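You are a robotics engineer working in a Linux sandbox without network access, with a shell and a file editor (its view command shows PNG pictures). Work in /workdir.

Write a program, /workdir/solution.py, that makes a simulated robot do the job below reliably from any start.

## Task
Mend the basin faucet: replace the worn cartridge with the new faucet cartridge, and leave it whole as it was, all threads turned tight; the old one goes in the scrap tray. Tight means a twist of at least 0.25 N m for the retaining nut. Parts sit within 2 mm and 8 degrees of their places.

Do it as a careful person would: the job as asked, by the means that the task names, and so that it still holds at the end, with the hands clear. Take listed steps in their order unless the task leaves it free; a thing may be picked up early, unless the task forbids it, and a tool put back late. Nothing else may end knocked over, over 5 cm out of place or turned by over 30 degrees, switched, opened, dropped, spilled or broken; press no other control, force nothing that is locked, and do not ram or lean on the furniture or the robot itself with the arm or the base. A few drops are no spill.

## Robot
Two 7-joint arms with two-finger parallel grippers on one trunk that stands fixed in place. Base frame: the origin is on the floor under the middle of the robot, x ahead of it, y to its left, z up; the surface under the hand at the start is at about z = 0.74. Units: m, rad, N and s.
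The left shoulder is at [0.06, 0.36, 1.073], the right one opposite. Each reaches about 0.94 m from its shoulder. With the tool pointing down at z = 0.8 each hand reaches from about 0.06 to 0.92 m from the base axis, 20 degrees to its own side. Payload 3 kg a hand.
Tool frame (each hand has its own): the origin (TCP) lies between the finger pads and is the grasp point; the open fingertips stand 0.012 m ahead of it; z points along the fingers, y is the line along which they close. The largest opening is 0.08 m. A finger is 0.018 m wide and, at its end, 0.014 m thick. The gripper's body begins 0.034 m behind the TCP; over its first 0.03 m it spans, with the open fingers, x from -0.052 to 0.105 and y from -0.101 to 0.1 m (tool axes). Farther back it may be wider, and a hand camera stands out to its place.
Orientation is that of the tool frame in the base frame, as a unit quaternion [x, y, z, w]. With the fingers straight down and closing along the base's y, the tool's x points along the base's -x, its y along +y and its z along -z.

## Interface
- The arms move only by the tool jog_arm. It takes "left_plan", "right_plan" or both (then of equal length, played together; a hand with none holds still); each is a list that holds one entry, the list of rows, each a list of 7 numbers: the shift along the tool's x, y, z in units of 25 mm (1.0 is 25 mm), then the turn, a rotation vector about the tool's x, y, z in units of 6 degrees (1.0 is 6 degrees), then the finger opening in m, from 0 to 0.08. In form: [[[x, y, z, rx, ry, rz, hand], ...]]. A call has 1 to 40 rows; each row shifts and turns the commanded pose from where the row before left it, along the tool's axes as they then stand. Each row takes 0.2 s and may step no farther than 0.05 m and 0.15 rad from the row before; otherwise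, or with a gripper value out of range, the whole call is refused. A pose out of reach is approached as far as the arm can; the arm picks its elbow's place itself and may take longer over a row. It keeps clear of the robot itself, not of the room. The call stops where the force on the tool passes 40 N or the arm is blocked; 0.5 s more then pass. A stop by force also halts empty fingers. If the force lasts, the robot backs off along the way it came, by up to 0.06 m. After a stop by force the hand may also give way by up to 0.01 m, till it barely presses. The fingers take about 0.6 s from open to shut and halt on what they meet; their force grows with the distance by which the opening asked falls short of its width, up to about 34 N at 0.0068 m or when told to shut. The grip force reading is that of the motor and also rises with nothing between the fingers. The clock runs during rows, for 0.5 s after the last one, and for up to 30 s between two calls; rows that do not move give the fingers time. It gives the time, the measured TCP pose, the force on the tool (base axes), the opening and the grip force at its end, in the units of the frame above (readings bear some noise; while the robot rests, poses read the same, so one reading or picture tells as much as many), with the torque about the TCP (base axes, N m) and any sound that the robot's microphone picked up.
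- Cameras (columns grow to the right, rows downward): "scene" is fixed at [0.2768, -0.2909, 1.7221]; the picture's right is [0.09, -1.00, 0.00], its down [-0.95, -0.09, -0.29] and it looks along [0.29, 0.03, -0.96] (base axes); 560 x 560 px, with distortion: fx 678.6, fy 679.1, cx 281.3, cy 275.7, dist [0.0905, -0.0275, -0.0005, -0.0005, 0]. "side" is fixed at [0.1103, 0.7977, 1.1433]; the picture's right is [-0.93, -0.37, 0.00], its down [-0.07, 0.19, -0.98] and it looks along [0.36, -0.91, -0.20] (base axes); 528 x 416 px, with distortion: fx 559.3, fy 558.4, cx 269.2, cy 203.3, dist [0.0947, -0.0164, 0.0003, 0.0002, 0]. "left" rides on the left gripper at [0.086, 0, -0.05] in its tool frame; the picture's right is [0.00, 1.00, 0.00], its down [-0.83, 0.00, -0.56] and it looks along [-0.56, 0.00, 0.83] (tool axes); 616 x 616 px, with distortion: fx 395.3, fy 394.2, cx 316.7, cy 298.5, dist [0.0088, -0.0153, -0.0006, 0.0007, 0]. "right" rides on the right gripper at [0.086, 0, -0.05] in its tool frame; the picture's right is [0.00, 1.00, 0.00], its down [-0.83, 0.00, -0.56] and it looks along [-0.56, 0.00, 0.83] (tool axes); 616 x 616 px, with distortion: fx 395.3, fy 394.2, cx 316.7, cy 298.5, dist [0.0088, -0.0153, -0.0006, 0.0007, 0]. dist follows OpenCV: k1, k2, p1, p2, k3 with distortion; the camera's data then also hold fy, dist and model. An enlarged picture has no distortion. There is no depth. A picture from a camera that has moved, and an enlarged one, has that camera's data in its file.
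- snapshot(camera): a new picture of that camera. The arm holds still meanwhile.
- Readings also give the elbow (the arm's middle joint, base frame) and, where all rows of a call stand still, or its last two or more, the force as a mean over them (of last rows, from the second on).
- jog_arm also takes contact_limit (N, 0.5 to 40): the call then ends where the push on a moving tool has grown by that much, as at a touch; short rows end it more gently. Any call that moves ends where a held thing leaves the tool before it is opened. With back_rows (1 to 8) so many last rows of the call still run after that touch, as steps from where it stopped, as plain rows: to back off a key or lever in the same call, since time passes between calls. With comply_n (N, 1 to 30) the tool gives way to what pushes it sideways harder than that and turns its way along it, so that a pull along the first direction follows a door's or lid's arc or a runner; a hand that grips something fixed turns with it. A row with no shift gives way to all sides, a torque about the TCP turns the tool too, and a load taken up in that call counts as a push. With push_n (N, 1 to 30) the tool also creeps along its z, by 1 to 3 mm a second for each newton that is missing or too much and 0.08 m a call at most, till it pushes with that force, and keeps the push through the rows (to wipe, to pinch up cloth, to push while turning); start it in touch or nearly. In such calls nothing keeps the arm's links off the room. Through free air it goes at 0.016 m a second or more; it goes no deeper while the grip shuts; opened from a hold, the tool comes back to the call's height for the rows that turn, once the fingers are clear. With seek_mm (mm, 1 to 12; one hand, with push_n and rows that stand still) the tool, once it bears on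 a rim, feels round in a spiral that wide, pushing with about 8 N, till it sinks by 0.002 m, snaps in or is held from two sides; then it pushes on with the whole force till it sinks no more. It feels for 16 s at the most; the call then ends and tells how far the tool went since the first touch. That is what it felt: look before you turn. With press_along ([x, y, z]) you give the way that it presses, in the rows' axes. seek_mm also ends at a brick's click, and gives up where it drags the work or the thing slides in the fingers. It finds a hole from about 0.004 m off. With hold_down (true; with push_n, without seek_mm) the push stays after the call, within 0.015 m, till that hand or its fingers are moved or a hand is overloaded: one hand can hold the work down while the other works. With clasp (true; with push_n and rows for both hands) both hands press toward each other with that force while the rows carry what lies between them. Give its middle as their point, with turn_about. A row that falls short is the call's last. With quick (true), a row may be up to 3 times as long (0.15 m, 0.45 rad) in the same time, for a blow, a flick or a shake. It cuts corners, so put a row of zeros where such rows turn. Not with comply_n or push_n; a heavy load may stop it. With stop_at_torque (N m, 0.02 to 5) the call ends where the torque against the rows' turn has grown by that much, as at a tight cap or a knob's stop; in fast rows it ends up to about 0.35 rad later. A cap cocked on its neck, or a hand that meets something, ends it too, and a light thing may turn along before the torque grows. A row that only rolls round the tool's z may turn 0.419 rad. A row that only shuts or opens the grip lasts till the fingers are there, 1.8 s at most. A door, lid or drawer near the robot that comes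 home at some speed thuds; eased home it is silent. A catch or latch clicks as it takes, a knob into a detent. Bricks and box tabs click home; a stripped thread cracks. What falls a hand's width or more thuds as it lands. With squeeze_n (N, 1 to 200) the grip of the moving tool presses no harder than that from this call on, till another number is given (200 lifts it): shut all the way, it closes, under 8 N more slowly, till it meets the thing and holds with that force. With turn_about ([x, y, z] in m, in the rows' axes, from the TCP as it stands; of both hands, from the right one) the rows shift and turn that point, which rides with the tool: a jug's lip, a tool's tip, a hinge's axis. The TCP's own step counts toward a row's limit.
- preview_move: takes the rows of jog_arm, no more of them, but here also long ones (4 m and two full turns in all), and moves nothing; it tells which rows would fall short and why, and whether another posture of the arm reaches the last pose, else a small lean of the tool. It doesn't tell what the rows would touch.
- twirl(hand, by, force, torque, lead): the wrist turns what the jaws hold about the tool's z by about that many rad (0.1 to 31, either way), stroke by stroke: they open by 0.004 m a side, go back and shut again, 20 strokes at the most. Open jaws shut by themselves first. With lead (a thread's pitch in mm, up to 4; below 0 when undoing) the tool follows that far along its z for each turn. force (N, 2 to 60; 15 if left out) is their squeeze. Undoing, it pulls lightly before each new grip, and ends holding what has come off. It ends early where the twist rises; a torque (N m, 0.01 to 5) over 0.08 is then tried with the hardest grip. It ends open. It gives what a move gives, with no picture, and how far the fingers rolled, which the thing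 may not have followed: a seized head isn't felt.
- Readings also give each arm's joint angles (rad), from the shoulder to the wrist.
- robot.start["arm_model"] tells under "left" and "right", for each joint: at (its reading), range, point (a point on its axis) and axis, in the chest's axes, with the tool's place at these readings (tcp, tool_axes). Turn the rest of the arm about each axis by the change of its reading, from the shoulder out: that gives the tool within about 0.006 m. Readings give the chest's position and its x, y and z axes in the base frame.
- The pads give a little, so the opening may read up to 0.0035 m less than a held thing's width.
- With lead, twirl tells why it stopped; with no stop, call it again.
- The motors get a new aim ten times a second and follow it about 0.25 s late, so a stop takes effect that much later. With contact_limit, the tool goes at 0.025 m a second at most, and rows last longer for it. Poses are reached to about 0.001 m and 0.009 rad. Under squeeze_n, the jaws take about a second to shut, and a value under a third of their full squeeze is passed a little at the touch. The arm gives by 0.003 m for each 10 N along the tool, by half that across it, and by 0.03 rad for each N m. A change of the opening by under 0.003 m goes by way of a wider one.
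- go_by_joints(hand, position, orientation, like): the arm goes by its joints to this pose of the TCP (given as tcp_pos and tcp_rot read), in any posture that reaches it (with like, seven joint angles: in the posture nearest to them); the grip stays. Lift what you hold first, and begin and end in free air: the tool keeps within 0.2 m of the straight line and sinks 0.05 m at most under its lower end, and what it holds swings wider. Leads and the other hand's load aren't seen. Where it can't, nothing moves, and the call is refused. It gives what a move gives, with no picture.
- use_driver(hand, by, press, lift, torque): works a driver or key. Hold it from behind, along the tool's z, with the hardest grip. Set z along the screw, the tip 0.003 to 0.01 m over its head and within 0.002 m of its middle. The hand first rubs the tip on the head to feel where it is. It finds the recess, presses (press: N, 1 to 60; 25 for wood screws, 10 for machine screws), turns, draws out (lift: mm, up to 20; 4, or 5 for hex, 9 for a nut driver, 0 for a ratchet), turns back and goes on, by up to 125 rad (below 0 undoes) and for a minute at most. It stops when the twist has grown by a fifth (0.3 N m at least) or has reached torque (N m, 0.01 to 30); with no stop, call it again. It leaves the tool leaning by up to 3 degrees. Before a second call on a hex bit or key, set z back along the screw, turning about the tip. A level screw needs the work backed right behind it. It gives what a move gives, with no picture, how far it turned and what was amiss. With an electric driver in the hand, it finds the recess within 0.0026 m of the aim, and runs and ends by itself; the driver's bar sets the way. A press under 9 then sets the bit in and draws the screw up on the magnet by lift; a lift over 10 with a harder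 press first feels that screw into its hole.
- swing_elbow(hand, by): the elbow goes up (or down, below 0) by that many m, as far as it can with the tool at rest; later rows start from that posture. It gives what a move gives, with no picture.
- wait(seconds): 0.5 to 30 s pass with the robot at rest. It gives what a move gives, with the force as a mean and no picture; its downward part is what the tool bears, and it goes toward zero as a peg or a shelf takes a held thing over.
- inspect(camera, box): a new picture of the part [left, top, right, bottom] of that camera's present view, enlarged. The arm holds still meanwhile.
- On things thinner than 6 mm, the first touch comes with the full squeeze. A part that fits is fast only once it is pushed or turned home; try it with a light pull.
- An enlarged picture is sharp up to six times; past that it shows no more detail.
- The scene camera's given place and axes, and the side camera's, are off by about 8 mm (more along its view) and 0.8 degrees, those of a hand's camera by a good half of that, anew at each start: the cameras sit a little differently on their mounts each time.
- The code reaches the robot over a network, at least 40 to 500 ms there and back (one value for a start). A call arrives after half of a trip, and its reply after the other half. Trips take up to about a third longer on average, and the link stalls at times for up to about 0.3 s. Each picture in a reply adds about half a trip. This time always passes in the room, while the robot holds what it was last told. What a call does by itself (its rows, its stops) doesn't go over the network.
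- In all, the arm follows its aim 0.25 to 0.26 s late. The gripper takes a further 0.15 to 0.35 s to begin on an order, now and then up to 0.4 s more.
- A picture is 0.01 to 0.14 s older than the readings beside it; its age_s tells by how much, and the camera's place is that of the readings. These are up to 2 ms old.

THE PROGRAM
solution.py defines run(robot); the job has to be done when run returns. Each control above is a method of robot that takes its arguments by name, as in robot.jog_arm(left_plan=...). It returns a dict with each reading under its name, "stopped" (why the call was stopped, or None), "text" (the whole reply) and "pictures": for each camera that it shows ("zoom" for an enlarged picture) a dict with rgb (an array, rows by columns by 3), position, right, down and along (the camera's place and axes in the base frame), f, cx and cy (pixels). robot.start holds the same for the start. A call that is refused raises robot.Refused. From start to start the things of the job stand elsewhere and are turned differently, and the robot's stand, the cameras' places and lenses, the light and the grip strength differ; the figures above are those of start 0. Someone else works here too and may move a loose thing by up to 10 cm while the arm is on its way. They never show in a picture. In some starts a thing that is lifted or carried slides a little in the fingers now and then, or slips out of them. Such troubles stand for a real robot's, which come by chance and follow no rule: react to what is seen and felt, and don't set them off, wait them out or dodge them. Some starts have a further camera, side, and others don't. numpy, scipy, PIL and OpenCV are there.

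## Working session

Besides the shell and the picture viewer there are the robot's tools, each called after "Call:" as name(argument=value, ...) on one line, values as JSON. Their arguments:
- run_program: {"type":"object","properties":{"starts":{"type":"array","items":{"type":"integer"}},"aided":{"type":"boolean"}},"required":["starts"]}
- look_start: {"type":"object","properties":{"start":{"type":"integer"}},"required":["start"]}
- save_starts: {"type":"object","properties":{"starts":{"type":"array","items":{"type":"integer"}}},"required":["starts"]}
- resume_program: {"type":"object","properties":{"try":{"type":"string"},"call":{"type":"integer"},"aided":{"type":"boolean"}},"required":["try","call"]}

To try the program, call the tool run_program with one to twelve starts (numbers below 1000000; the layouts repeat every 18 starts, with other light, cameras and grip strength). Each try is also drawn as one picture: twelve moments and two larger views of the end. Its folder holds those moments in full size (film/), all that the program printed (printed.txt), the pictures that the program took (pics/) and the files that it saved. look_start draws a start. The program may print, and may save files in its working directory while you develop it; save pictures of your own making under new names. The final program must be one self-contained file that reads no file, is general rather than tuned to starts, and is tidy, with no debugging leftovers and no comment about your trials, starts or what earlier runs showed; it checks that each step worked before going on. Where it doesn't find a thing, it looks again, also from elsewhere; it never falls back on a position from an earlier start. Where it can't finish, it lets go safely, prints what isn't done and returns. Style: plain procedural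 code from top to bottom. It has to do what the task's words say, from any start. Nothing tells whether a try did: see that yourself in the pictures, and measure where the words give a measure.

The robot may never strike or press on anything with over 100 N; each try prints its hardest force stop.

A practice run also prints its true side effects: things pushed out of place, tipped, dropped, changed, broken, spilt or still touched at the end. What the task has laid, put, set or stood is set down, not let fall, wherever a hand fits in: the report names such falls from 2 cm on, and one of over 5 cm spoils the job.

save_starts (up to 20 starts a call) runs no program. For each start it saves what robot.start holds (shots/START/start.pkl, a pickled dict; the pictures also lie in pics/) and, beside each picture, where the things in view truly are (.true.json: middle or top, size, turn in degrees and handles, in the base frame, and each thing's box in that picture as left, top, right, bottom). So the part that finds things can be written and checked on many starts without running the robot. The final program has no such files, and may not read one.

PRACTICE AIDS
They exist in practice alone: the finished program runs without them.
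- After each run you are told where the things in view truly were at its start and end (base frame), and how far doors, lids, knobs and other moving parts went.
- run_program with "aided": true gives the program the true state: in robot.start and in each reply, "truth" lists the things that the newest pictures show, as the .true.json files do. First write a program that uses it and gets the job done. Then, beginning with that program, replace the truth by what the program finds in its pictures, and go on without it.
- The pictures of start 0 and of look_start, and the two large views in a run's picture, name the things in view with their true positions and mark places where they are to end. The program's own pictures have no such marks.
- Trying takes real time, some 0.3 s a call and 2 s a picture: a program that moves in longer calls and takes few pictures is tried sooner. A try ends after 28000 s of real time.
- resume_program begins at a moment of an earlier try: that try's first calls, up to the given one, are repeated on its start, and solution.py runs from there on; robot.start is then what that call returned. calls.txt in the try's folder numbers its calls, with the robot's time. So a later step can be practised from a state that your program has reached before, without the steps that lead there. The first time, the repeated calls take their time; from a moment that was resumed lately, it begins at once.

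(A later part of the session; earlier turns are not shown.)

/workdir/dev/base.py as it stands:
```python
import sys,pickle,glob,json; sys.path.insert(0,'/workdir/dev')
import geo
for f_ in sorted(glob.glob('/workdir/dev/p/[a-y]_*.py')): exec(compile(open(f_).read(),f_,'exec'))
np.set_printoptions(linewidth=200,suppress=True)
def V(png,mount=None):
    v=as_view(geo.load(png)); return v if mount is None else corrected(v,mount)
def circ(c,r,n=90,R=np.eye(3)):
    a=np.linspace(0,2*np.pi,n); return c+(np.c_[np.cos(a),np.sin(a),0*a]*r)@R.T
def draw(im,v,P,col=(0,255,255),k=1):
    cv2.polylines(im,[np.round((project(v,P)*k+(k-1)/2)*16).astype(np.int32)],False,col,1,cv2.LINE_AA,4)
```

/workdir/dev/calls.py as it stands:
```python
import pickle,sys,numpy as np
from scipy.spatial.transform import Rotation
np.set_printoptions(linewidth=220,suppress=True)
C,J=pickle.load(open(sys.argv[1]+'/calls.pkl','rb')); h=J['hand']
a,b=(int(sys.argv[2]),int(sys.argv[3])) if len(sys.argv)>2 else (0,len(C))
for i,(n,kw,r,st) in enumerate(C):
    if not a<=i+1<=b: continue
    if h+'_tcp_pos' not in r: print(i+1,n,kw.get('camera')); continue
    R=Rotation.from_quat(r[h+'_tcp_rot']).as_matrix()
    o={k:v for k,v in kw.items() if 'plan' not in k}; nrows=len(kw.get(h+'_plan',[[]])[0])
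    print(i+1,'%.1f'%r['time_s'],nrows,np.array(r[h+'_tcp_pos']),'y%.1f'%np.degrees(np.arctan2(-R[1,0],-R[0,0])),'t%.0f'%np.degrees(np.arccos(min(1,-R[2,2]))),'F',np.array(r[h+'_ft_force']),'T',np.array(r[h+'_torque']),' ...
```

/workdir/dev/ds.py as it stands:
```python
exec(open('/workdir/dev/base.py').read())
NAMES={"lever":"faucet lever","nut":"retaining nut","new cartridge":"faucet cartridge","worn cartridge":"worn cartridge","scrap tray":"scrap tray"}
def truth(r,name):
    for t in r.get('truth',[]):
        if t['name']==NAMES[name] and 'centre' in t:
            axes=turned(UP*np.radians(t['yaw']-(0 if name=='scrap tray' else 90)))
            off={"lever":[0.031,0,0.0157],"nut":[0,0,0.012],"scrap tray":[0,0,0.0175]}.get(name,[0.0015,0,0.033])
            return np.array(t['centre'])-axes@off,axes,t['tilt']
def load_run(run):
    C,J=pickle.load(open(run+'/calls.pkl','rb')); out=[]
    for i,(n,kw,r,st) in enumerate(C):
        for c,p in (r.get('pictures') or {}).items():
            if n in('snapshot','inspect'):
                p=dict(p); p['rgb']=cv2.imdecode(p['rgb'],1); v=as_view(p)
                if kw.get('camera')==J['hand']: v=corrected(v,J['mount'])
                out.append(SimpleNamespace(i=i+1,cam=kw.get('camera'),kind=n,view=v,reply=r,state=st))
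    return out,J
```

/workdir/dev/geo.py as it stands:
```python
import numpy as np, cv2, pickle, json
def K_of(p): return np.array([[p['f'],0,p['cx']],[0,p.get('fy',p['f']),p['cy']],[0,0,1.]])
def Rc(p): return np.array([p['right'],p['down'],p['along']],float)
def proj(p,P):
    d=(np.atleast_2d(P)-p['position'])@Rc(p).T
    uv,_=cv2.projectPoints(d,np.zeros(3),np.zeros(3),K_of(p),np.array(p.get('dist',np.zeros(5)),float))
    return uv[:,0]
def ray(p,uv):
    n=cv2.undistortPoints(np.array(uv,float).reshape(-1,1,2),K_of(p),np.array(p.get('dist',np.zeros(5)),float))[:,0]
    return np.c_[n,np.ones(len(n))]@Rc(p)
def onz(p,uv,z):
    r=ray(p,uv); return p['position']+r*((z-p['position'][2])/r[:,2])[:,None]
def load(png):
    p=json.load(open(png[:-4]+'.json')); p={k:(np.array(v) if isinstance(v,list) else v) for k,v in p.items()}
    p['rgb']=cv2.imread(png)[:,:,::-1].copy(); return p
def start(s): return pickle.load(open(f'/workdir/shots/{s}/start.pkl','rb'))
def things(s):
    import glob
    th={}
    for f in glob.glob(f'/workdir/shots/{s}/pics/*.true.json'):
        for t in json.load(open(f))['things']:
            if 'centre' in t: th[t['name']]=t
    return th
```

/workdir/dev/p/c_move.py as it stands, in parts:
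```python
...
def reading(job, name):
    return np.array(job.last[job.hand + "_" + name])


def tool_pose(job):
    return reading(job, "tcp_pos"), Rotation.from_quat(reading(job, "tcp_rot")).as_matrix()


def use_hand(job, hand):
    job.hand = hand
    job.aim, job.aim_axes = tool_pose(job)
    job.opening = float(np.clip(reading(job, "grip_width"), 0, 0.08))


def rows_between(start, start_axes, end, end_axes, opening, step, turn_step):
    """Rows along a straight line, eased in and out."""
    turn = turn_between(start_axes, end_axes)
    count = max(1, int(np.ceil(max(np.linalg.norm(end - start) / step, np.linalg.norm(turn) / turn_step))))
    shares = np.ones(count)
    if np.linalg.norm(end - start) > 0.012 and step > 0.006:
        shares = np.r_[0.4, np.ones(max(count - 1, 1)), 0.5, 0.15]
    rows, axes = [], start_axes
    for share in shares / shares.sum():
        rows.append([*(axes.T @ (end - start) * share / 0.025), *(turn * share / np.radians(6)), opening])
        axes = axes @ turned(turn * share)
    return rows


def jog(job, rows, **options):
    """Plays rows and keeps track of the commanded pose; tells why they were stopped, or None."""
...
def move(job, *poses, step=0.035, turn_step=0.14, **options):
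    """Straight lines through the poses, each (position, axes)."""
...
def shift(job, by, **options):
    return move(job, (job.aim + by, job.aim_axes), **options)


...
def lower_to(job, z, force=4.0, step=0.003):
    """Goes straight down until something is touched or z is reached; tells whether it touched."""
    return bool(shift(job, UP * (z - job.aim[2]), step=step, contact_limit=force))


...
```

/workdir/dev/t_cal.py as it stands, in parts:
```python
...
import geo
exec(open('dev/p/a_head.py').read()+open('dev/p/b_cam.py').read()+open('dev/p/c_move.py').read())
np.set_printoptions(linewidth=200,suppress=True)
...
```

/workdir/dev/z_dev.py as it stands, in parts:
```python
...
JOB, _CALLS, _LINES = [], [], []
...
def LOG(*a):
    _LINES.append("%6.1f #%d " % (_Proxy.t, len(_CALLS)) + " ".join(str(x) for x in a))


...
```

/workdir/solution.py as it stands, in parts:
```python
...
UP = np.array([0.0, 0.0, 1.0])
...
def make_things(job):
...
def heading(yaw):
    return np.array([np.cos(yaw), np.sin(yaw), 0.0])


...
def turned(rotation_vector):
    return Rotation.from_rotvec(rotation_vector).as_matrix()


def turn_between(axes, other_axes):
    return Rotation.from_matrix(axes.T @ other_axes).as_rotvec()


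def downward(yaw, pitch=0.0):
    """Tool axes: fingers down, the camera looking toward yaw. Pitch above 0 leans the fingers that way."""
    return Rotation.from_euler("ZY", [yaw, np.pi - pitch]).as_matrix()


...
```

```bash
cd /workdir; for s in 0 5; do grep -v -e JOINTS -e ELBOW runs/018_start$s/log.txt | cut -c12-; done
```

```text
 (0.54, 'plain')
    0 mean [ 0.4   0.35  0.22  0.05 -0.1  -0.09] sd [0.7  0.83 1.33 0.1  0.16 0.15] maxxy 2.16
    1 mean [ 0.05  0.17 -0.35  0.05 -0.09 -0.05] sd [0.72 0.79 1.35 0.15 0.15 0.13] maxxy 1.48
    2 mean [ 0.03  0.13 -0.55  0.05 -0.07 -0.07] sd [0.23 0.79 0.82 0.15 0.13 0.16] maxxy 1.04
    3 mean [ 0.07  0.43 -0.42  0.06 -0.05 -0.07] sd [0.55 1.13 0.48 0.11 0.11 0.15] maxxy 1.96
 (0.54, 'dither')
    0 mean [ 0.1   0.15 -0.7   0.06 -0.1  -0.18] sd [0.5  0.75 1.5  0.16 0.11 0.15] maxxy 1.27
    1 mean [-0.13 -0.07 -0.17  0.06 -0.09 -0.13] sd [0.36 0.84 1.15 0.16 0.08 0.14] maxxy 1.24
    2 mean [-0.53 -0.03  0.05  0.05 -0.1  -0.13] sd [0.48 0.95 1.1  0.17 0.08 0.14] maxxy 1.63
    3 mean [-0.2   0.57 -0.12  0.02 -0.07 -0.13] sd [0.7  1.   1.35 0.16 0.06 0.14] maxxy 2.0
 (0.54, 'fastdither')
    0 mean [ 0.28  0.28  0.33  0.23 -0.11 -0.05] sd [0.77 0.84 1.2  0.12 0.14 0.18] maxxy 1.63
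    1 mean [-0.05  0.48 -0.07  0.22 -0.14 -0.07] sd [0.25 0.94 0.77 0.12 0.15 0.16] maxxy 1.63
    2 mean [ 0.08  0.25  0.12  0.21 -0.09 -0.09] sd [0.29 0.53 1.11 0.11 0.16 0.2 ] maxxy 1.12
    3 mean [-0.33  0.3   0.1   0.21 -0.11 -0.09] sd [0.4  0.75 1.19 0.11 0.14 0.2 ] maxxy 1.92
 (0.74, 'plain')
    0 mean [-0.25 -0.02  0.48  0.02  0.15 -0.17] sd [1.15 1.09 0.97 0.2  0.13 0.07] maxxy 2.05
    1 mean [-0.43  0.05  0.4   0.08  0.13 -0.15] sd [0.56 1.14 0.54 0.18 0.08 0.12] maxxy 2.18
    2 mean [ 0.1   0.12  0.3   0.09  0.12 -0.14] sd [0.99 0.76 0.52 0.18 0.13 0.13] maxxy 2.22
    3 mean [-0.1  -0.48  0.53  0.07  0.12 -0.1 ] sd [0.87 0.92 0.65 0.19 0.09 0.13] maxxy 2.05
 (0.74, 'dither')
    0 mean [-0.2  -0.05 -0.1   0.07  0.14 -0.14] sd [0.49 1.6  0.96 0.19 0.1  0.21] maxxy 2.79
    1 mean [-0.15  0.22  0.    0.08  0.18 -0.07] sd [0.77 1.15 0.71 0.17 0.1  0.28] maxxy 2.0
    2 mean [ 0.4  -0.02 -0.12  0.1   0.18 -0.09] sd [0.69 0.78 0.99 0.19 0.1  0.26] maxxy 1.66
    3 mean [-0.57 -0.13 -0.47  0.1   0.18 -0.09] sd [0.49 0.74 0.79 0.19 0.1  0.26] maxxy 2.06
 (0.74, 'fastdither')
    0 mean [ 0.15 -0.05  0.23 -0.05  0.04 -0.09] sd [0.98 1.13 0.46 0.22 0.16 0.12] maxxy 2.06
    1 mean [-0.02 -0.68  0.05 -0.04  0.09 -0.07] sd [0.85 0.42 0.64 0.2  0.15 0.17] maxxy 1.5
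    2 mean [-0.37 -0.75 -0.02 -0.04  0.09 -0.05] sd [0.52 1.04 0.94 0.2  0.15 0.18] maxxy 2.42
    3 mean [-0.58 -0.28 -0.3  -0.04  0.09 -0.07] sd [0.37 0.81 0.8  0.2  0.15 0.17] maxxy 1.44
 END
 (0.54, 'plain')
    0 mean [ 0.03 -1.    0.35 -0.05  0.06 -0.01] sd [0.44 0.65 0.76 0.14 0.22 0.28] maxxy 2.34
    1 mean [-0.2  -0.77  0.33 -0.04  0.11  0.01] sd [0.73 0.51 1.19 0.16 0.19 0.26] maxxy 1.84
    2 mean [-0.12 -0.67 -0.28 -0.07  0.1   0.01] sd [0.61 0.63 0.87 0.16 0.18 0.26] maxxy 1.49
    3 mean [ 0.08 -0.65  0.12 -0.07  0.12  0.01] sd [0.56 0.38 0.84 0.16 0.19 0.26] maxxy 1.43
 (0.54, 'dither')
    0 mean [ 0.25 -0.92 -0.   -0.01  0.04 -0.05] sd [0.92 0.53 1.18 0.21 0.13 0.14] maxxy 2.33
    1 mean [-0.07 -0.35 -0.42 -0.01  0.04 -0.02] sd [0.7  0.59 0.72 0.17 0.13 0.16] maxxy 1.7
    2 mean [-0.08 -0.35 -0.97 -0.01  0.04 -0.05] sd [0.46 0.88 0.96 0.17 0.13 0.17] maxxy 1.52
    3 mean [ 0.03 -0.68 -0.85 -0.03  0.06 -0.02] sd [0.61 0.31 1.04 0.13 0.1  0.16] maxxy 1.56
 (0.54, 'fastdither')
    0 mean [ 0.47 -0.73 -1.02 -0.1   0.11 -0.09] sd [0.45 0.75 1.03 0.17 0.19 0.25] maxxy 1.68
    1 mean [ 0.48 -0.52 -0.88 -0.1   0.14 -0.14] sd [0.37 0.56 0.94 0.17 0.1  0.16] maxxy 1.77
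    2 mean [-0.05 -0.47 -0.97 -0.1   0.16 -0.14] sd [0.76 0.23 0.99 0.17 0.12 0.16] maxxy 1.2
    3 mean [-0.32 -0.47 -0.57 -0.13  0.12 -0.09] sd [0.36 0.48 0.88 0.14 0.13 0.15] maxxy 1.32
 (0.74, 'plain')
    0 mean [-0.82 -0.78 -0.27 -0.11  0.23  0.09] sd [0.62 0.56 1.3  0.05 0.2  0.16] maxxy 2.27
    1 mean [-0.38 -0.43  0.27 -0.1   0.19  0.11] sd [0.46 0.59 0.88 0.05 0.17 0.09] maxxy 1.22
    2 mean [ 0.03 -0.22  0.13 -0.11  0.21  0.11] sd [0.72 0.59 0.94 0.05 0.18 0.09] maxxy 1.56
    3 mean [-0.27 -0.28  0.08 -0.09  0.21  0.11] sd [0.27 0.68 1.3  0.05 0.14 0.09] maxxy 1.39
 (0.74, 'dither')
    0 mean [-0.   -0.52 -0.   -0.15  0.17 -0.01] sd [0.46 0.73 0.68 0.16 0.24 0.16] maxxy 1.35
    1 mean [-0.1  -0.82 -0.07 -0.16  0.12  0.02] sd [0.34 0.67 0.98 0.18 0.22 0.18] maxxy 2.0
    2 mean [-0.25 -0.32 -0.37 -0.17  0.14  0.02] sd [0.2  0.7  0.97 0.19 0.22 0.18] maxxy 1.1
    3 mean [ 0.13 -0.5   0.02 -0.16  0.17  0.05] sd [0.61 0.49 0.39 0.18 0.15 0.16] maxxy 1.56
 (0.74, 'fastdither')
    0 mean [ 0.15 -0.87  0.48 -0.2   0.3   0.03] sd [0.71 0.76 0.67 0.05 0.2  0.22] maxxy 2.08
    1 mean [ 0.12 -0.42  0.32 -0.16  0.27  0.03] sd [1.01 0.64 0.53 0.08 0.19 0.22] maxxy 1.94
    2 mean [ 0.03 -0.33  0.6  -0.16  0.29  0.03] sd [0.47 0.79 0.84 0.08 0.2  0.22] maxxy 1.46
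    3 mean [-0.   -0.47  0.32 -0.15  0.25  0.05] sd [0.62 0.66 0.46 0.07 0.17 0.24] maxxy 1.68
 END
```

```bash
cd /workdir; python3 - <<'E'
import re
s=open('dev/p/c_move.py').read()
old=s[s.index('def rows_between'):s.index('def jog')]
new='''def rows_between(start, start_axes, end, end_axes, opening, step, turn_step):
    """Rows along a straight line, eased in and out."""
    turn = turn_between(start_axes, end_axes)
    count = max(1, int(np.ceil(max(np.linalg.norm(end - start) / step, np.linalg.norm(turn) / turn_step))))
    shares = np.ones(count)
    if np.linalg.norm(end - start) > 0.012 and step > 0.006:
        shares = np.r_[0.4, np.ones(max(count - 1, 1)), 0.5, 0.15]
    rows, axes = [], start_axes
    for share in shares / shares.sum():
        rows.append([*(axes.T @ (end - start) * share / 0.025), *(turn * share / np.radians(6)), opening])
        axes = axes @ turned(turn * share)
    return rows


'''
print(old==new)
E
cat > dev/x_seek.py <<'E'

def run(robot):
    job = SimpleNamespace(robot=robot, last=robot.start, mount=np.zeros(6), table=0.74, held=None)
    make_things(job); JOB.append(job)
    use_hand(job, "right"); job.opening = 0
    w = reading(job, "grip_width")
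    part = job.new if w < 0.02 else job.lever if w < 0.045 else job.nut
    axes = downward(0.87 if part is job.nut else 0)
    z = 0.74 + part.seat + part.hold
    top = job.aim[2]
    rng = np.random.default_rng(1)
    for n, off in enumerate([2, 2, 2, 2.5, 2.5, 2.5, 3, 3, 3, 4, 4]):
        d = heading(n * 2.4) * off / 1000
        move(job, (np.array([0.64, -0.32, top]) + d, axes), step=0.005)
        lower_to(job, z - 0.004, 3, step=0.002)
        p = tool_pose(job)[0]
        s = "off %s first %s [%s]" % ((d[:2] * 1000).round(1), ((p - [0.64, -0.32, z]) * 1000).round(1), (job.last["stopped"] or "")[33:70])
        for k in range(2):
          if p[2] - z > (0.0062 if part is job.nut else 0.002):
            t = job.last["time_s"]
            jog(job, [[0] * 7] * 3, push_n=8, seek_mm=5)
            p = tool_pose(job)[0]
            s += "\n     seek %s F%s %.1fs %s | %s" % (((p - [0.64, -0.32, z]) * 1000).round(1), reading(job, "ft_force"), job.last["time_s"] - t, (job.last["stopped"] or "")[:90], [l for l in job.last["text"].split("\n") if ":" not in l[:24]][:3])
        shift(job, UP * (top - job.aim[2]), step=0.005)
        r = robot.snapshot(camera="right")
        name = {"lever": "faucet lever", "nut": "retaining nut", "new cartridge": "faucet cartridge"}[part.name]
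        tr = [t for t in r["truth"] if t["name"] == name and "centre" in t][0]
        LOG(s, "\n     inhand", ((np.array(tr["centre"]) - tool_pose(job)[0]) * 1000).round(1), tr["tilt"], tr["yaw"])
E
cat dev/p/[a-y]_*.py dev/x_seek.py dev/z_dev.py > solution.py; sed -n '106,110p;123,127p;164,168p' runs/017_start0/calls.txt | cut -c1-120
```

```text
True
106 225.4 s jog_arm
107 229.9 s jog_arm
108 230.2 s snapshot
109 231.4 s jog_arm
110 235.0 s jog_arm
123 262.9 s jog_arm
124 264.4 s jog_arm
125 264.7 s snapshot
126 265.9 s jog_arm
127 266.9 s jog_arm
164 378.2 s jog_arm
165 379.7 s jog_arm
166 380.0 s snapshot
167 381.2 s jog_arm
168 382.2 s jog_arm
```

Call:
resume_program(try="runs/017_start0", call=108, aided=true)

```text
start 0: the program ran to its end; ended at 443 s after 56 calls; force stops 0; side effects: tap cartridge is still touched; picture: runs/019_start0/film.png
truly, at the start (base frame, m): faucet cartridge middle [0.546, -0.277, 0.773], turned -152.0 degrees; retaining nut middle [0.64, -0.32, 0.839], turned -90.0 degrees; faucet lever middle [0.609, -0.32, 0.88], turned -90.0 degrees; worn cartridge middle [0.638, -0.32, 0.843], turned -90.0 degrees; scrap tray top [0.554, -0.123, 0.744], turned -123.0 degrees; number zero tile middle [0.525, 0.017, 0.789], turned -90.0 degrees; number three tile middle [0.525, 0.058, 0.789], turned -90.0 degrees; number nine tile middle [0.525, 0.099, 0.789], turned -90.0 degrees; number one tile middle [0.525, 0.14, 0.789], turned -90.0 degrees; oak number board middle [0.65, 0.14, 0.757], turned -90.0 degrees; scrap tray middle [0.554, -0.123, 0.757], turned -123.0 degrees; number six tile middle [0.525, 0.181, 0.789], turned -90.0 degrees; tile holder middle [0.525, 0.14, 0.754], turned -90.0 degrees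; number zero tile middle [0.525, 0.222, 0.789], turned -90.0 degrees; measuring jug middle [0.22, -0.773, 1.02], turned 180.0 degrees; number eight tile middle [0.525, 0.263, 0.789], turned -90.0 degrees
truly, at the end (base frame, m): faucet cartridge middle [0.641, -0.32, 0.89], turned -79.0 degrees; retaining nut middle [0.503, -0.409, 0.752], turned -72.0 degrees; faucet lever middle [0.575, -0.453, 0.756], turned -15.0 degrees; worn cartridge middle [0.55, -0.122, 0.777], turned -90.0 degrees; scrap tray top [0.554, -0.123, 0.744], turned -123.0 degrees; leaflet middle [0.834, -0.388, 0.873], turned -95.0 degrees; scrap tray middle [0.554, -0.123, 0.757], turned -123.0 degrees; number zero tile middle [0.525, 0.017, 0.789], turned -90.0 degrees; number six tile middle [0.525, 0.181, 0.789], turned -90.0 degrees; number zero tile middle [0.525, 0.222, 0.789], turned -90.0 degrees; number one tile middle [0.525, 0.14, 0.789], turned -90.0 degrees; number three tile middle [0.525, 0.058, 0.789], turned -90.0 degrees; number eight tile middle [0.525, 0.263, 0.789], turned -90.0 degrees; number nine tile middle [0.525, 0.099, 0.789], turned -90.0 degrees; tile holder middle [0.525, 0.14, 0.754], turned -90.0 degrees
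```

```bash
cd /workdir; cut -c1-420 runs/019_start0/log.txt
```

```text
 259.3 #6 off [2. 0.] first [ 2.2  0.6 15.8] [e force on the tool changed by as muc]
     seek [ 0.8  5.  15.4] F[-0.6 -8.6  8.8] 17.2s  | ["right joints allow a turn about the tool's z of: [2.618, -4.363]", 'the right tool went since the first touch: [-0.0028, 0.0043, -0.0008]']
     seek [-0.2 14.7 13.5] F[-0.2  1.1  6.6] 11.0s  | ["right joints allow a turn about the tool's z of: [2.618, -4.363]", 'the right tool went since the first touch: [-0.001, 0.0096, -0.002]'] 
     inhand [ -63.5 -146.1 -148.2] 0 -15.0
 269.7 #11 off [-1.5  1.4] first [-1.5  1.1 10.5] [he force on the tool changed by as mu]
     seek [ 0.1  1.  -5.2] F[ 0.5 -0.2 -1.4] 3.3s stopped in row 3 (right hand): it sank and bears again, or is held from two sides; the com | ["right joints allow a turn about the tool's z of: [2.618, -4.363]", 'the right tool went since the first touch: [0.0016, 0.0001, -0.0153]', 'stopped in row 3 (right hand): it sank and bears again, or is held from two sides; the commanded pose is now the measured one'] 
     inhand [ -64.  -133.6 -151.5] 0 -15.0
 281.5 #16 off [ 0.2 -2. ] first [ 0.2 -1.  11.2] [he force on the tool changed by as mu]
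     seek [ 1.4  2.  -6.3] F[0.1 0.5 0.9] 4.5s stopped in row 3 (right hand): it sank and bears again, or is held from two sides; the com | ["right joints allow a turn about the tool's z of: [2.618, -4.363]", 'the right tool went since the first touch: [0.0016, 0.003, -0.0174]', 'stopped in row 3 (right hand): it sank and bears again, or is held from two sides; the commanded pose is now the measured one'] 
     inhand [ -66.3 -134.3 -150.5] 0 -15.0
 289.3 #20 off [1.5 2. ] first [1.7 1.4 0.3] [he force on the tool changed by as mu] 
     inhand [ -66.7 -134.7 -152.9] 0 -15.0
 314.4 #25 off [-2.5 -0.4] first [-2.3 -0.2 11.7] [he force on the tool changed by as mu]
     seek [ 5.   0.9 -1.8] F[0.1 0.3 0.3] 18.4s stopped in row 3 (right hand): it sank and bears again, or is held from two sides; the com | ["right joints allow a turn about the tool's z of: [2.618, -4.363]", 'the right tool went since the first touch: [0.0067, 0.0009, -0.0133]', 'stopped in row 3 (right hand): it sank and bears again, or is held from two sides; the commanded pose is now the measured one'] 
     inhand [ -70.1 -132.4 -150.1] 0 -15.0
 332.3 #30 off [ 2.1 -1.3] first [ 2.9 -0.5  9.3] [he force on the tool changed by as mu]
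     seek [ 5.  -0.2 -2.2] F[-0.1  0.9  0.3] 10.6s stopped in row 3 (right hand): it sank and bears again, or is held from two sides; the com | ["right joints allow a turn about the tool's z of: [2.618, -4.363]", 'the right tool went since the first touch: [0.0021, 0.0004, -0.0113]', 'stopped in row 3 (right hand): it sank and bears again, or is held from two sides; the commanded pose is now the measured one'] 
     inhand [ -70.1 -133.1 -151.5] 0 -15.0
 366.2 #36 off [-0.8  2.9] first [ 0.7  3.3 11.6] [he force on the tool changed by as mu]
     seek [6.8 1.7 4.9] F[0.2 0.  0.8] 16.4s stopped in row 3 (right hand): it sank and bears again, or is held from two sides; the com | ["right joints allow a turn about the tool's z of: [2.618, -4.363]", 'the right tool went since the first touch: [0.006, -0.0015, -0.0061]', 'stopped in row 3 (right hand): it sank and bears again, or is held from two sides; the commanded pose is now the measured one']
     seek [ 1.4  0.4 -8.3] F[ 0.7 -0.3  0.5] 10.3s stopped in row 3 (right hand): it sank and bears again, or is held from two sides; the com | ["right joints allow a turn about the tool's z of: [2.618, -4.363]", 'the right tool went since the first touch: [-0.0061, -0.0012, -0.0085]', 'stopped in row 3 (right hand): it sank and bears again, or is held from two sides; the commanded pose is now the measured one'] 
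     inhand [ -66.2 -133.4 -151.1] 0 -15.0
 377.7 #41 off [-1.4 -2.7] first [-0.2 -2.3  9.6] [he force on the tool changed by as mu]
     seek [ 1.8 -0.2 -8.8] F[0.5 0.3 0.3] 4.2s stopped in row 3 (right hand): it sank and bears again, or is held from two sides; the com | ["right joints allow a turn about the tool's z of: [2.618, -4.363]", 'the right tool went since the first touch: [0.0015, 0.0019, -0.018]', 'stopped in row 3 (right hand): it sank and bears again, or is held from two sides; the commanded pose is now the measured one'] 
     inhand [ -67.4 -132.  -151.4] 0 -15.0
 385.8 #45 off [2.8 1. ] first [ 2.3 -0.2 -4.1] [] 
     inhand [ -67.9 -133.9 -150.9] 0 -15.0
 426.9 #51 off [-3.7  1.5] first [-4.3  0.5  9.7] [he force on the tool changed by as mu]
     seek [-8.2  3.7  8.2] F[ 0.  -2.8  7.2] 17.5s  | ["right joints allow a turn about the tool's z of: [2.618, -4.363]", 'the right tool went since the first touch: [-0.0043, 0.0033, -0.0011]']
     seek [-3.  -0.3  5.7] F[1.8 0.2 4.5] 17.0s  | ["right joints allow a turn about the tool's z of: [2.618, -4.363]", 'the right tool went since the first touch: [0.0049, -0.0038, -0.0024]'] 
     inhand [ -60.3 -133.1 -148.7] 0 -15.0
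 442.2 #56 off [ 1.7 -3.6] first [ 2.5 -4.   7.8] [he force on the tool changed by as mu]
     seek [  1.1  -0.1 -10.7] F[ 1.4  0.9 -0.5] 7.3s stopped in row 3 (right hand): it sank and bears again, or is held from two sides; the com | ["right joints allow a turn about the tool's z of: [2.618, -4.363]", 'the right tool went since the first touch: [-0.0014, 0.0038, -0.0187]', 'stopped in row 3 (right hand): it sank and bears again, or is held from two sides; the commanded pose is now the measured one'] 
     inhand [ -66.5 -133.3 -152. ] 0 -15.0
 442.2 #56 END
```

```bash
cd /workdir; cat > dev/x_pos2.py <<'E'

def err(job):
    p, a = tool_pose(job)
    return ((p - job.aim) * 1000).round(1)

def run(robot):
    job = SimpleNamespace(robot=robot, last=robot.start, mount=np.zeros(6), table=0.74, held=None)
    make_things(job); JOB.append(job)
    use_hand(job, "right"); job.opening = 0
    shift(job, 0.02 * UP, step=0.005)
    def seq(tag, f, n=10):
        es = []
        for i in range(n):
            f(i); es.append(err(job))
        es = np.array(es)
        LOG(tag, "\n x", es[:, 0], "\n y", es[:, 1], "\n z", es[:, 2])
    seq("zero", lambda i: jog(job, [[0] * 7]), 5)
    seq("tiny", lambda i: shift(job, -0.0002 * UP))
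    seq("1mm", lambda i: shift(job, -0.001 * UP))
    seq("updown5", lambda i: shift(job, 0.005 * UP * (-1) ** i, step=0.002), 14)
    seq("updown5 contact", lambda i: shift(job, 0.005 * UP * (-1) ** i, step=0.002, contact_limit=3), 14)
    seq("updown5 + rest", lambda i: jog(job, [[0, 0, -0.2 * (-1) ** i, 0, 0, 0, 0]] + [[0] * 7] * 8), 14)
    seq("y 0.5", lambda i: shift(job, np.array([0, 0.0005, 0])), 12)
    seq("x 0.5", lambda i: shift(job, np.array([0.0005, 0, 0])), 12)
E
cat dev/p/[a-y]_*.py dev/x_pos2.py dev/z_dev.py > solution.py
```

```text
(no output)
```

Call:
resume_program(try="runs/017_start0", call=107, aided=true)

```text
start 0: the program ran to its end; ended at 356 s after 92 calls; force stops 0; side effects: tap cartridge is still touched; picture: runs/020_start0/film.png
truly, at the start (base frame, m): faucet cartridge middle [0.546, -0.277, 0.773], turned -152.0 degrees; retaining nut middle [0.64, -0.32, 0.839], turned -90.0 degrees; faucet lever middle [0.609, -0.32, 0.88], turned -90.0 degrees; worn cartridge middle [0.638, -0.32, 0.843], turned -90.0 degrees; scrap tray top [0.554, -0.123, 0.744], turned -123.0 degrees; number zero tile middle [0.525, 0.017, 0.789], turned -90.0 degrees; number three tile middle [0.525, 0.058, 0.789], turned -90.0 degrees; number nine tile middle [0.525, 0.099, 0.789], turned -90.0 degrees; number one tile middle [0.525, 0.14, 0.789], turned -90.0 degrees; oak number board middle [0.65, 0.14, 0.757], turned -90.0 degrees; scrap tray middle [0.554, -0.123, 0.757], turned -123.0 degrees; number six tile middle [0.525, 0.181, 0.789], turned -90.0 degrees; tile holder middle [0.525, 0.14, 0.754], turned -90.0 degrees; number zero tile middle [0.525, 0.222, 0.789], turned -90.0 degrees; measuring jug middle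 [0.22, -0.773, 1.02], turned 180.0 degrees; number eight tile middle [0.525, 0.263, 0.789], turned -90.0 degrees
truly, at the end (base frame, m): faucet cartridge middle [0.645, -0.314, 0.888], turned -90.0 degrees; retaining nut middle [0.503, -0.409, 0.752], turned -72.0 degrees; faucet lever middle [0.575, -0.453, 0.756], turned -15.0 degrees; worn cartridge middle [0.55, -0.122, 0.777], turned -90.0 degrees; scrap tray top [0.554, -0.123, 0.744], turned -123.0 degrees; leaflet middle [0.834, -0.388, 0.873], turned -95.0 degrees; scrap tray middle [0.554, -0.123, 0.757], turned -123.0 degrees; number zero tile middle [0.525, 0.017, 0.789], turned -90.0 degrees; number six tile middle [0.525, 0.181, 0.789], turned -90.0 degrees; number zero tile middle [0.525, 0.222, 0.789], turned -90.0 degrees; number one tile middle [0.525, 0.14, 0.789], turned -90.0 degrees; number three tile middle [0.525, 0.058, 0.789], turned -90.0 degrees; number eight tile middle [0.525, 0.263, 0.789], turned -90.0 degrees; number nine tile middle [0.525, 0.099, 0.789], turned -90.0 degrees; tile holder middle [0.525, 0.14, 0.754], turned -90.0 degrees
```

```bash
cd /workdir; cut -c1-420 runs/020_start0/log.txt
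```

```text
 232.5 #6 zero 
 x [0.5 0.5 0.5 0.5 0.5] 
 y [1.1 1.1 1.1 1.1 1.1] 
 z [-0.9 -0.9 -0.9 -0.9 -0.9]
 243.0 #16 tiny 
 x [0.5 0.8 1.4 1.5 1.4 0.5 0.4 0.4 1.3 1.5] 
 y [1.1 0.1 0.2 1.2 1.2 0.  1.2 1.2 1.2 1.3] 
 z [-0.7 -0.7 -0.5 -0.8 -0.8  0.4  0.7  0.8 -0.3 -1.3]
 253.7 #26 1mm 
 x [1.5 1.3 1.3 1.4 0.3 0.4 0.8 0.8 1.1 1.2] 
 y [1.3 1.3 1.3 1.3 1.2 1.2 1.3 1.4 1.2 1.2] 
 z [-0.3 -0.6  0.4 -0.  -0.2  0.8 -0.  -0.1 -0.3  0.8]
 273.6 #40 updown5 
 x [ 1.  -0.1  0.2  0.1  0.5  0.4  0.7  0.7  0.7  0.7  0.6  0.9  0.4  0.4] 
 y [ 1.4  1.1  0.   1.4  1.1  0.4  0.5  0.5 -0.6  2.   1.9  0.7  1.   0.6] 
 z [ 0.5  1.3  0.2  0.2  0.3 -0.5 -0.   0.4  1.7 -0.   1.1  1.   0.6  0.3]
 293.8 #54 updown5 contact 
 x [0.3 0.4 1.8 1.6 1.7 0.6 0.7 0.4 1.8 2.  1.8 1.  0.2 1.5] 
 y [1.8 1.1 1.  1.1 2.  0.6 0.7 1.8 1.6 0.5 0.5 1.5 0.2 0.3] 
 z [ 0.4 -0.2  0.4  0.7  0.7  0.4  0.1 -0.9 -0.7 -0.3 -0.3  0.5  1.3  0.3]
 330.7 #68 updown5 + rest 
 x [ 1.4  1.4  0.4  1.5  1.3  0.4  0.2  0.3  0.1  0.3  0.3  0.6 -0.5  0.2] 
 y [0.5 0.4 0.3 0.4 1.4 1.1 2.7 2.7 2.5 2.6 1.6 1.  0.1 0.1] 
 z [-0.6 -0.9 -1.4 -1.  -0.6 -0.3 -0.2  0.3 -0.3  0.9 -0.3 -0.   0.2  0.6]
 343.2 #80 y 0.5 
 x [-0.1  0.7  1.   0.9  0.8  0.1 -0.1  0.  -0.2 -0.2 -0.4  0.5] 
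 y [ 0.6  0.1  0.7  0.1  0.7 -0.   1.   1.5  1.9  1.4  1.9  2.4] 
 z [ 0.4 -0.2 -0.1 -0.2 -0.  -0.3 -0.9 -1.  -0.2 -0.2  0.6  0.8]
 355.7 #92 x 0.5 
 x [0.  0.7 0.3 0.7 0.2 0.7 1.3 0.7 0.2 0.8 0.3 0.8] 
 y [2.4 1.5 1.5 1.6 1.6 1.6 1.6 1.6 1.6 1.  1.9 0.8] 
 z [ 1.   0.4  0.2  0.4  0.6  0.2  0.1  0.1  0.1 -0.1  0.8  0.3]
 355.7 #92 END
```

```bash
cd /workdir; cat > /tmp/a.py <<'E'
exec(open('/workdir/dev/base.py').read())
C,J=pickle.load(open('runs/018_start5/calls.pkl','rb'))
for n,kw,r,st in C:
    if n=='go_by_joints': print(r['text']); break
print([k for k in C[-1][2]])
tot={'A':[], 'B':[]}
for run in glob.glob('runs/017_*')+glob.glob('runs/018_*'):
  C,J=pickle.load(open(run+'/calls.pkl','rb')); h=J['hand']
  aim=None
  for n,kw,r,st in C:
    if h+'_tcp_pos' not in r: continue
    p=np.array(r[h+'_tcp_pos']); R=Rotation.from_quat(r[h+'_tcp_rot']).as_matrix()
    if n=='go_by_joints' and kw['hand']==h:
        aim={'A':[p,R],'B':[np.array(kw['position']),Rotation.from_quat(kw['orientation']).as_matrix()]}; cnt=0
    elif n=='jog_arm' and h+'_plan' in kw and aim:
        if r['stopped'] or 'push_n' in kw: aim=None; continue
        for k in aim:
            for row in kw[h+'_plan'][0]:
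                aim[k][0]=aim[k][0]+aim[k][1]@np.array(row[:3])*.025; aim[k][1]=aim[k][1]@turned(np.array(row[3:6])*np.radians(6))
            tot[k].append(np.r_[(p-aim[k][0])*1000,np.degrees(turn_between(aim[k][1],R))])
for k in tot: t=np.array(tot[k]); print(k,len(t),t.mean(0).round(2),t.std(0).round(2), np.median(np.abs(t),0).round(2))
E
python3 /tmp/a.py
```

```text
time_s: 1.8
left_tcp_pos: [0.5462, -0.0009, 1.0588]
left_tcp_rot: [0.0, 1.0, 0.0, 0.001]
left_ft_force: [0.1, 0.0, -0.6]
left_torque: [0.0, 0.03, -0.04]
left_grip_width: 0.0799
left_grip_force: 0.1
left_joint angles: [0.225, 0.201, 0.443, 1.866, -0.098, 1.096, 0.705]
left_elbow: [0.1846, 0.2937, 1.3695]
right_tcp_pos: [0.3447, -0.4121, 1.043]
right_tcp_rot: [0.0, 1.0, 0.0, 0.0]
right_ft_force: [-0.8, -0.3, 0.1]
right_torque: [0.05, 0.0, 0.02]
right_grip_width: 0.08
right_grip_force: 0.1
right_joint angles: [0.082, -0.86, -0.258, 2.861, -0.215, 1.134, 0.003]
right_elbow: [-0.124, -0.3957, 1.3393]
chest position: [-0.0001, -0.0001, 1.073]
chest axes: [[1.0, 0.0, 0.0], [0.0, 1.0, 0.0001], [0.0, -0.0001, 1.0]]
['stopped', 'text', 'time_s', 'left_tcp_pos', 'left_tcp_rot', 'left_ft_force', 'left_torque', 'left_grip_width', 'left_grip_force', 'left_joint angles', 'left_elbow', 'right_tcp_pos', 'right_tcp_rot', 'right_ft_force', 'right_torque', 'right_grip_width', 'right_grip_force', 'right_joint angles', 'right_elbow', "right joints allow a turn about the tool's z of", 'chest position', 'chest axes', 'truth', 'pictures']
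A 296 [ 0.25 -0.26 -4.64  0.02 -0.02  0.01] [0.84 0.67 4.81 0.15 0.17 0.17] [0.51 0.45 3.55 0.11 0.11 0.12]
B 296 [ 0.41 -0.14 -4.69  0.   -0.04 -0.  ] [0.85 0.65 4.76 0.13 0.15 0.17] [0.55 0.47 3.55 0.1  0.11 0.12]
```

```bash
cd /workdir; cat > /tmp/a.py <<'E'
exec(open('/workdir/dev/base.py').read())
for run in ['runs/017_start0','runs/017_start1']:
  C,J=pickle.load(open(run+'/calls.pkl','rb')); h=J['hand']
  aim=None; out=[]
  for i,(n,kw,r,st) in enumerate(C):
    if h+'_tcp_pos' not in r: continue
    p=np.array(r[h+'_tcp_pos']); R=Rotation.from_quat(r[h+'_tcp_rot']).as_matrix()
    if n=='go_by_joints' and kw['hand']==h: aim=[p,R]; out.append('J')
    elif n=='jog_arm' and h+'_plan' in kw:
        if r['stopped'] or 'push_n' in kw or not aim: aim=[p,R]; out.append('S'); continue
        for row in kw[h+'_plan'][0]:
                aim[0]=aim[0]+aim[1]@np.array(row[:3])*.025; aim[1]=aim[1]@turned(np.array(row[3:6])*np.radians(6))
        out.append('%d:%.1f,%.1f,%.1f'%(i+1,*((p-aim[0])*1000)))
  print(' '.join(out))
E
python3 /tmp/a.py;  python3 dev/calls.py runs/017_start0 43 52
```

```text
S 5:1.3,0.3,-0.6 7:2.0,0.4,-0.2 9:1.4,1.8,-1.1 11:1.5,2.3,0.1 13:1.4,0.4,-1.0 15:0.9,0.6,-1.5 17:1.8,0.2,-1.3 S 19:0.6,0.7,-0.2 20:0.5,-0.5,-1.7 22:0.9,0.7,-0.9 26:-0.3,-0.3,-0.5 27:1.4,0.0,0.3 28:1.0,-0.9,0.1 29:-0.1,-0.4,-0.1 30:-0.3,0.2,-0.2 31:0.2,-0.5,-0.6 32:0.3,-0.6,-0.7 34:1.1,1.1,0.5 J 36:-0.9,-0.1,0.8 37:-0.8,-0.1,0.0 39:-0.7,-0.1,-0.4 S 41:0.0,0.0,0.0 42:0.6,-0.3,0.4 43:0.9,0.8,1.2 44:0.1,-0.4,0.7 45:0.0,-0.4,0.7 46:-0.1,0.7,0.2 47:-0.5,0.4,-0.2 48:-0.3,-0.5,-0.1 49:1.0,0.3,-0.1 50:0.2,0.2,0.2 51:0.9,0.5,0.2 52:0.4,0.1,0.3 53:1.0,-0.5,0.2 54:0.5,0.6,0.5 55:0.6,-0.3,0.4 56:0.3,0.0,0.8 57:0.5,0.3,0.7 58:0.2,0.1,1.1 59:0.9,0.7,1.6 60:0.0,0.0,1.8 61:0.9,-0.6,2.6 62:0.8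,0.8,3.0 63:1.1,-0.1,1.4 64:1.1,1.0,1.7 65:1.4,-1.3,2.5 66:1.7,1.8,2.6 67:1.7,1.8,2.6 S 69:-0.8,-2.4,-0.3 70:0.3,0.1,0.0 71:0.3,0.1,0.0 72:-1.3,-2.1,-1.5 73:-1.3,-2.7,0.1 J 76:-1.3,-1.5,0.5 77:-1.6,0.0,-0.1 79:-1.6,-0.1,-0.1 S 81:0.1,0.0,-0.3 82:-0.5,-1.4,-0.0 83:0.1,-1.0,-0.1 84:0.1,-1.0,-0.1 85:0.3,-0.4,-1.2 86:-0.4,0.2,-0.1 87:-0.3,-0.1,0.0 88:-0.7,0.0,0.3 91:-2.6,0.3,-0.1 94:-2.6,-0.2,-0.6 S 96:0.0,0.8,0.1 97:-0.1,-0.2,0.1 99:0.7,0.1,-0.1 101:1.0,-0.5,0.5 102:0.2,0.1,0.1 103:-0.0,1.0,-1.6 104:0.3,0.8,-0.3 106:0.7,0.5,0.6 107:-0.6,-0.5,0.0 109:-0.6,0.0,0.1 S 111:0.0,0.0,0.0 112:0.3,1.5,-0.6 114:0.5,-0.8,0.6 116:-0.4,-0.4,0.9 117:-0.5,-0.4,0.8 118:-0.1,-0.6,0.4 119:-1.0,-0.2,-0.4 120:-0.1,0.2,-0.7 122:-0.6,0.2,-1.2 123:-0.4,0.9,-1.2 124:-0.4,2.1,-0.7 126:-0.2,1.8,-1.0 127:0.2,1.1,-1.1 S S 130:1.0,0.0,-1.9 131:0.3,-0.6,-2.7 132:0.6,1.1,-2.0 133:0.6,-1.2,-2.2 134:0.8,-0.3,-2.1 135:0.3,-0.4,-2.3 136:0.5,1.1,-1.6 137:0.8,-0.7,-2.0 138:1.4,0.0,-2.0 139:0.7,-1.0,-3.2 140:0.6,0.4,-2.9 141:1.5,-2.0,-3.4 142:1.2,0.7,-3.4 143:1.4,-1.6,-4.2 144:0.4,-0.1,-3.8 145:1.3,-1.5,-4.1 146:1.4,0.6,-3.0 147:2.1,-2.4,-3.2 148:1.2,0.6,-2.6 S 150:0.6,0.9,0.5 S 152:-0.5,0.5,0.6 153:-0.3,0.1,0.2 J 156:-1.4,0.2,0.0 158:-0.2,-0.6,-0.7 159:-0.2,-0.5,0.4 160:0.5,-0.7,0.5 161:0.6,-0.7,0.5 163:-0.4,-0.8,0.5 164:0.6,-0.3,0.6 165:0.6,-0.1,0.8 167:0.8,-0.1,0.6 168:0.4,0.0,-1.1 S 170:0.0,0.0,0.0 171:-0.8,0.5,-0.1
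S 5:-0.1,-0.9,-0.5 7:0.0,-0.4,0.3 9:-0.6,-0.4,0.5 11:0.2,0.1,0.2 13:-0.8,-0.0,-0.3 15:0.6,0.6,0.2 17:-0.5,-0.7,-0.4 S 19:0.6,-0.3,-0.5 20:0.3,-1.2,-0.8 22:1.1,-0.4,0.5 27:0.2,0.4,0.7 28:-0.0,-0.5,0.0 30:0.6,0.0,-0.3
43 91.0 28 [ 0.6409 -0.3191  0.8982] y-49.9 t0 F [-0.3 -0.5  0.4] T [ 0.01 -0.01  0.01] w 0.0664 E [ 0.24 -0.33  1.34]  
44 93.4 6 [ 0.6401 -0.3203  0.8757] y-49.9 t0 F [-0.3  0.   0.1] T [ 0.01  0.   -0.02] w 0.0764 E [ 0.25 -0.32  1.33]  
45 94.4 1 [ 0.64   -0.3203  0.8757] y-49.9 t0 F [ 0.5 -1.2 -0.2] T [0.04 0.01 0.  ] w 0.0764 E [ 0.25 -0.32  1.33]  
46 96.7 7 [ 0.6399 -0.3192  0.8452] y-49.9 t0 F [ 0.9 -0.8 -0.8] T [ 0.   -0.02  0.04] w 0.0764 E [ 0.27 -0.32  1.32] {'contact_limit': 5} 
47 98.6 1 [ 0.6395 -0.3195  0.8448] y-49.9 t0 F [-3.4  0.1 -0.7] T [ 0.39 -0.68  0.07] w 0.0529 E [ 0.27 -0.32  1.32]  
48 100.6 6 [ 0.6397 -0.3204  0.8449] y50.4 t0 F [-1.6  0.3  1.3] T [0.11 0.29 0.02] w 0.0532 E [ 0.27 -0.35  1.33]  
49 103.2 7 [ 0.641  -0.3196  0.8453] y-50.1 t0 F [ 0.   0.6 -0.6] T [ 0.01  0.   -0.01] w 0.0659 E [ 0.27 -0.32  1.32]  
50 105.9 7 [ 0.6402 -0.3197  0.8456] y50.3 t0 F [-5.3 -3.3  4. ] T [ 0.3  -0.01 -0.03] w 0.0539 E [ 0.27 -0.36  1.32]  
51 109.0 7 [ 0.6409 -0.3194  0.846 ] y-50.4 t0 F [ 0.2 -0.5 -1. ] T [ 0.02 -0.04  0.02] w 0.0658 E [ 0.27 -0.32  1.32]  
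52 111.6 7 [ 0.6404 -0.3198  0.8461] y50.3 t0 F [-4.4 -1.3  3.2] T [ 0.04  0.09 -0.06] w 0.053 E [ 0.27 -0.36  1.32]  
```

```bash
cd /workdir; for r in runs/013_* runs/017_*; do echo "== $r $(grep -c . $r/log.txt)"; grep -E "HAND|ENDED|MOVED|CRASH|Error|Refused" $r/log.txt | cut -c1-130; done
```

```text
== runs/013_start2 121
  54.5 #31 HAND on faucet lever off [ 0.   0.  -0.2] yaw -0.1 tilt 0
  72.9 #36 HAND parking lever off [0.7 0.  1.8] yaw -0.1 tilt 4
 182.5 #91 HAND off nut off [-0.2  0.   0.1] yaw -77.2 tilt 0
 192.8 #93 HAND parking nut off [0.4 0.5 0.1] yaw -77.1 tilt 0
 212.0 #105 HAND off worn cartridge off [0.9 0.3 0.5] yaw -0.0 tilt 0
 217.8 #108 HAND tray worn cartridge off [ 0.8 -0.3  0.2] yaw 0.4 tilt 0
 238.1 #122 HAND gripped new cartridge off [0. 0. 0.] yaw 0.0 tilt 0
 246.7 #125 HAND hover new cartridge off [-0.1  0.5  4.5] yaw 0.2 tilt 0
 266.5 #137 HAND gripped nut off [0. 0. 0.] yaw 1.0 tilt 0
 278.5 #141 HAND hover nut off [ 0.1  0.3 -0.2] yaw 0.6 tilt 0
 515.4 #284 HAND gripped lever off [ 1.  -0.2  0. ] yaw 0.0 tilt 0
 527.5 #288 HAND hover lever off [ 0.8 -0.2  0.7] yaw -0.3 tilt 0
== runs/013_start6 58
  47.3 #30 HAND on faucet lever off [ 0.3 -0.3 -0.4] yaw 0.1 tilt 0
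  66.1 #35 HAND parking lever off [ 0.3 -0.3 -0.6] yaw -0.2 tilt 0
 173.7 #92 HAND off nut off [-0.1 -1.   0.3] yaw -83.0 tilt 0
 183.2 #94 HAND parking nut off [ 0.3 -0.3 -0.2] yaw -82.8 tilt 0
 199.4 #104 HAND off worn cartridge off [ 0.3 -0.9 -0.3] yaw 0.1 tilt 1
 204.6 #107 HAND tray worn cartridge off [-0.1 -1.7  0. ] yaw 0.0 tilt 1
 221.6 #120 HAND gripped new cartridge off [-0.  0. -0.] yaw 1.0 tilt 1
 229.5 #123 HAND hover new cartridge off [-0.   0.4  0.1] yaw 0.5 tilt 0
 250.1 #137 HAND gripped nut off [-0.7  0.7 -0. ] yaw 0.0 tilt 0
 260.3 #140 HAND hover nut off [-0.2  0.6 -0.6] yaw -1.0 tilt 0
 407.1 #210 HAND gripped lever off [ 1.  -0.2 -0. ] yaw 0.0 tilt 0
 419.9 #214 HAND hover lever off [ 0.4 -1.1  0. ] yaw -0.5 tilt 0
== runs/017_start0 20
== runs/017_start1 4
  42.5 #25 ENDED GiveUp('no truth of scrap tray') None [0.7864 0.0493 1.0204] None [('run', 861), ('steps', 789), ('locate', 713),
== runs/017_start10 23
 215.1 #97 MOVED new cartridge [ 0.38253647 -0.19242658  0.74      ] [ 0.42458654 -0.23744189  0.74      ]
== runs/017_start11 20
== runs/017_start12 20
 180.3 #94 HAND tray worn cartridge off [0.2 0.3 4.9] yaw 0.4 tilt 0
== runs/017_start13 14
  71.6 #35 HAND parking lever off [0.9 0.3 1.5] yaw 1.5 tilt 3
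 248.1 #125 ENDED Slipped() nut [ 0.4387 -0.2682  0.7987] stopped in row 7 (right hand): the held thing left the tool; the command
== runs/017_start3 10
 204.4 #105 ENDED Slipped() new cartridge [ 0.5353 -0.3771  0.8237] stopped in row 3 (right hand): the held thing left the tool; t
== runs/017_start4 37
 223.8 #107 HAND hover new cartridge off [ 0.4 -0.2  3.1] yaw -0.1 tilt 0
Refused: row 2 steps farther than a row can; nothing moved
== runs/017_start5 20
 393.7 #178 ENDED Slipped() lever [ 0.5405 -0.408   0.7982] stopped in row 9 (right hand): the held thing left the tool; the comma
== runs/017_start7 11
 196.6 #106 ENDED Slipped() new cartridge [ 0.728  -0.1665  0.8179] stopped in row 11 (right hand): the held thing left the tool; 
== runs/017_start8 37
  67.8 #34 HAND parking lever off [0.2 0.3 1.1] yaw 0.2 tilt 3
 201.3 #105 HAND hover new cartridge off [ 1.1 -0.6  9.5] yaw 0.2 tilt 1
 235.5 #125 HAND hover nut off [ 1.5  0.3 12.2] yaw 0.8 tilt 0
Refused: row 3 steps farther than a row can; nothing moved
== runs/017_start9 21
 200.8 #92 HAND tray worn cartridge off [ 0.4 -0.2  4.9] yaw 0.2 tilt 0
```

```bash
cd /workdir; cat > /tmp/a.py <<'E'
exec(open('/workdir/dev/ds.py').read())
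ims=[]
for run in sorted(glob.glob('runs/013_*')+glob.glob('runs/017_*')):
    S,J=load_run(run)
    L=[s for s in S if s.state['held']=='lever' and s.cam==J['hand']]
    for s in L[-1:]:
        im=s.view.rgb[90:600,170:470,::-1].copy(); t=truth(s.reply,'lever'); cv2.putText(im,run[5:]+' %d t%s'%(s.i,t and t[2]),(4,16),0,.6,(0,255,255),2); ims.append(im)
while len(ims)%5: ims.append(ims[0]*0)
cv2.imwrite('/tmp/m.png',np.vstack([np.hstack(ims[i:i+5]) for i in range(0,len(ims),5)]))
E
python3 /tmp/a.py
```

```text
(no output)
```

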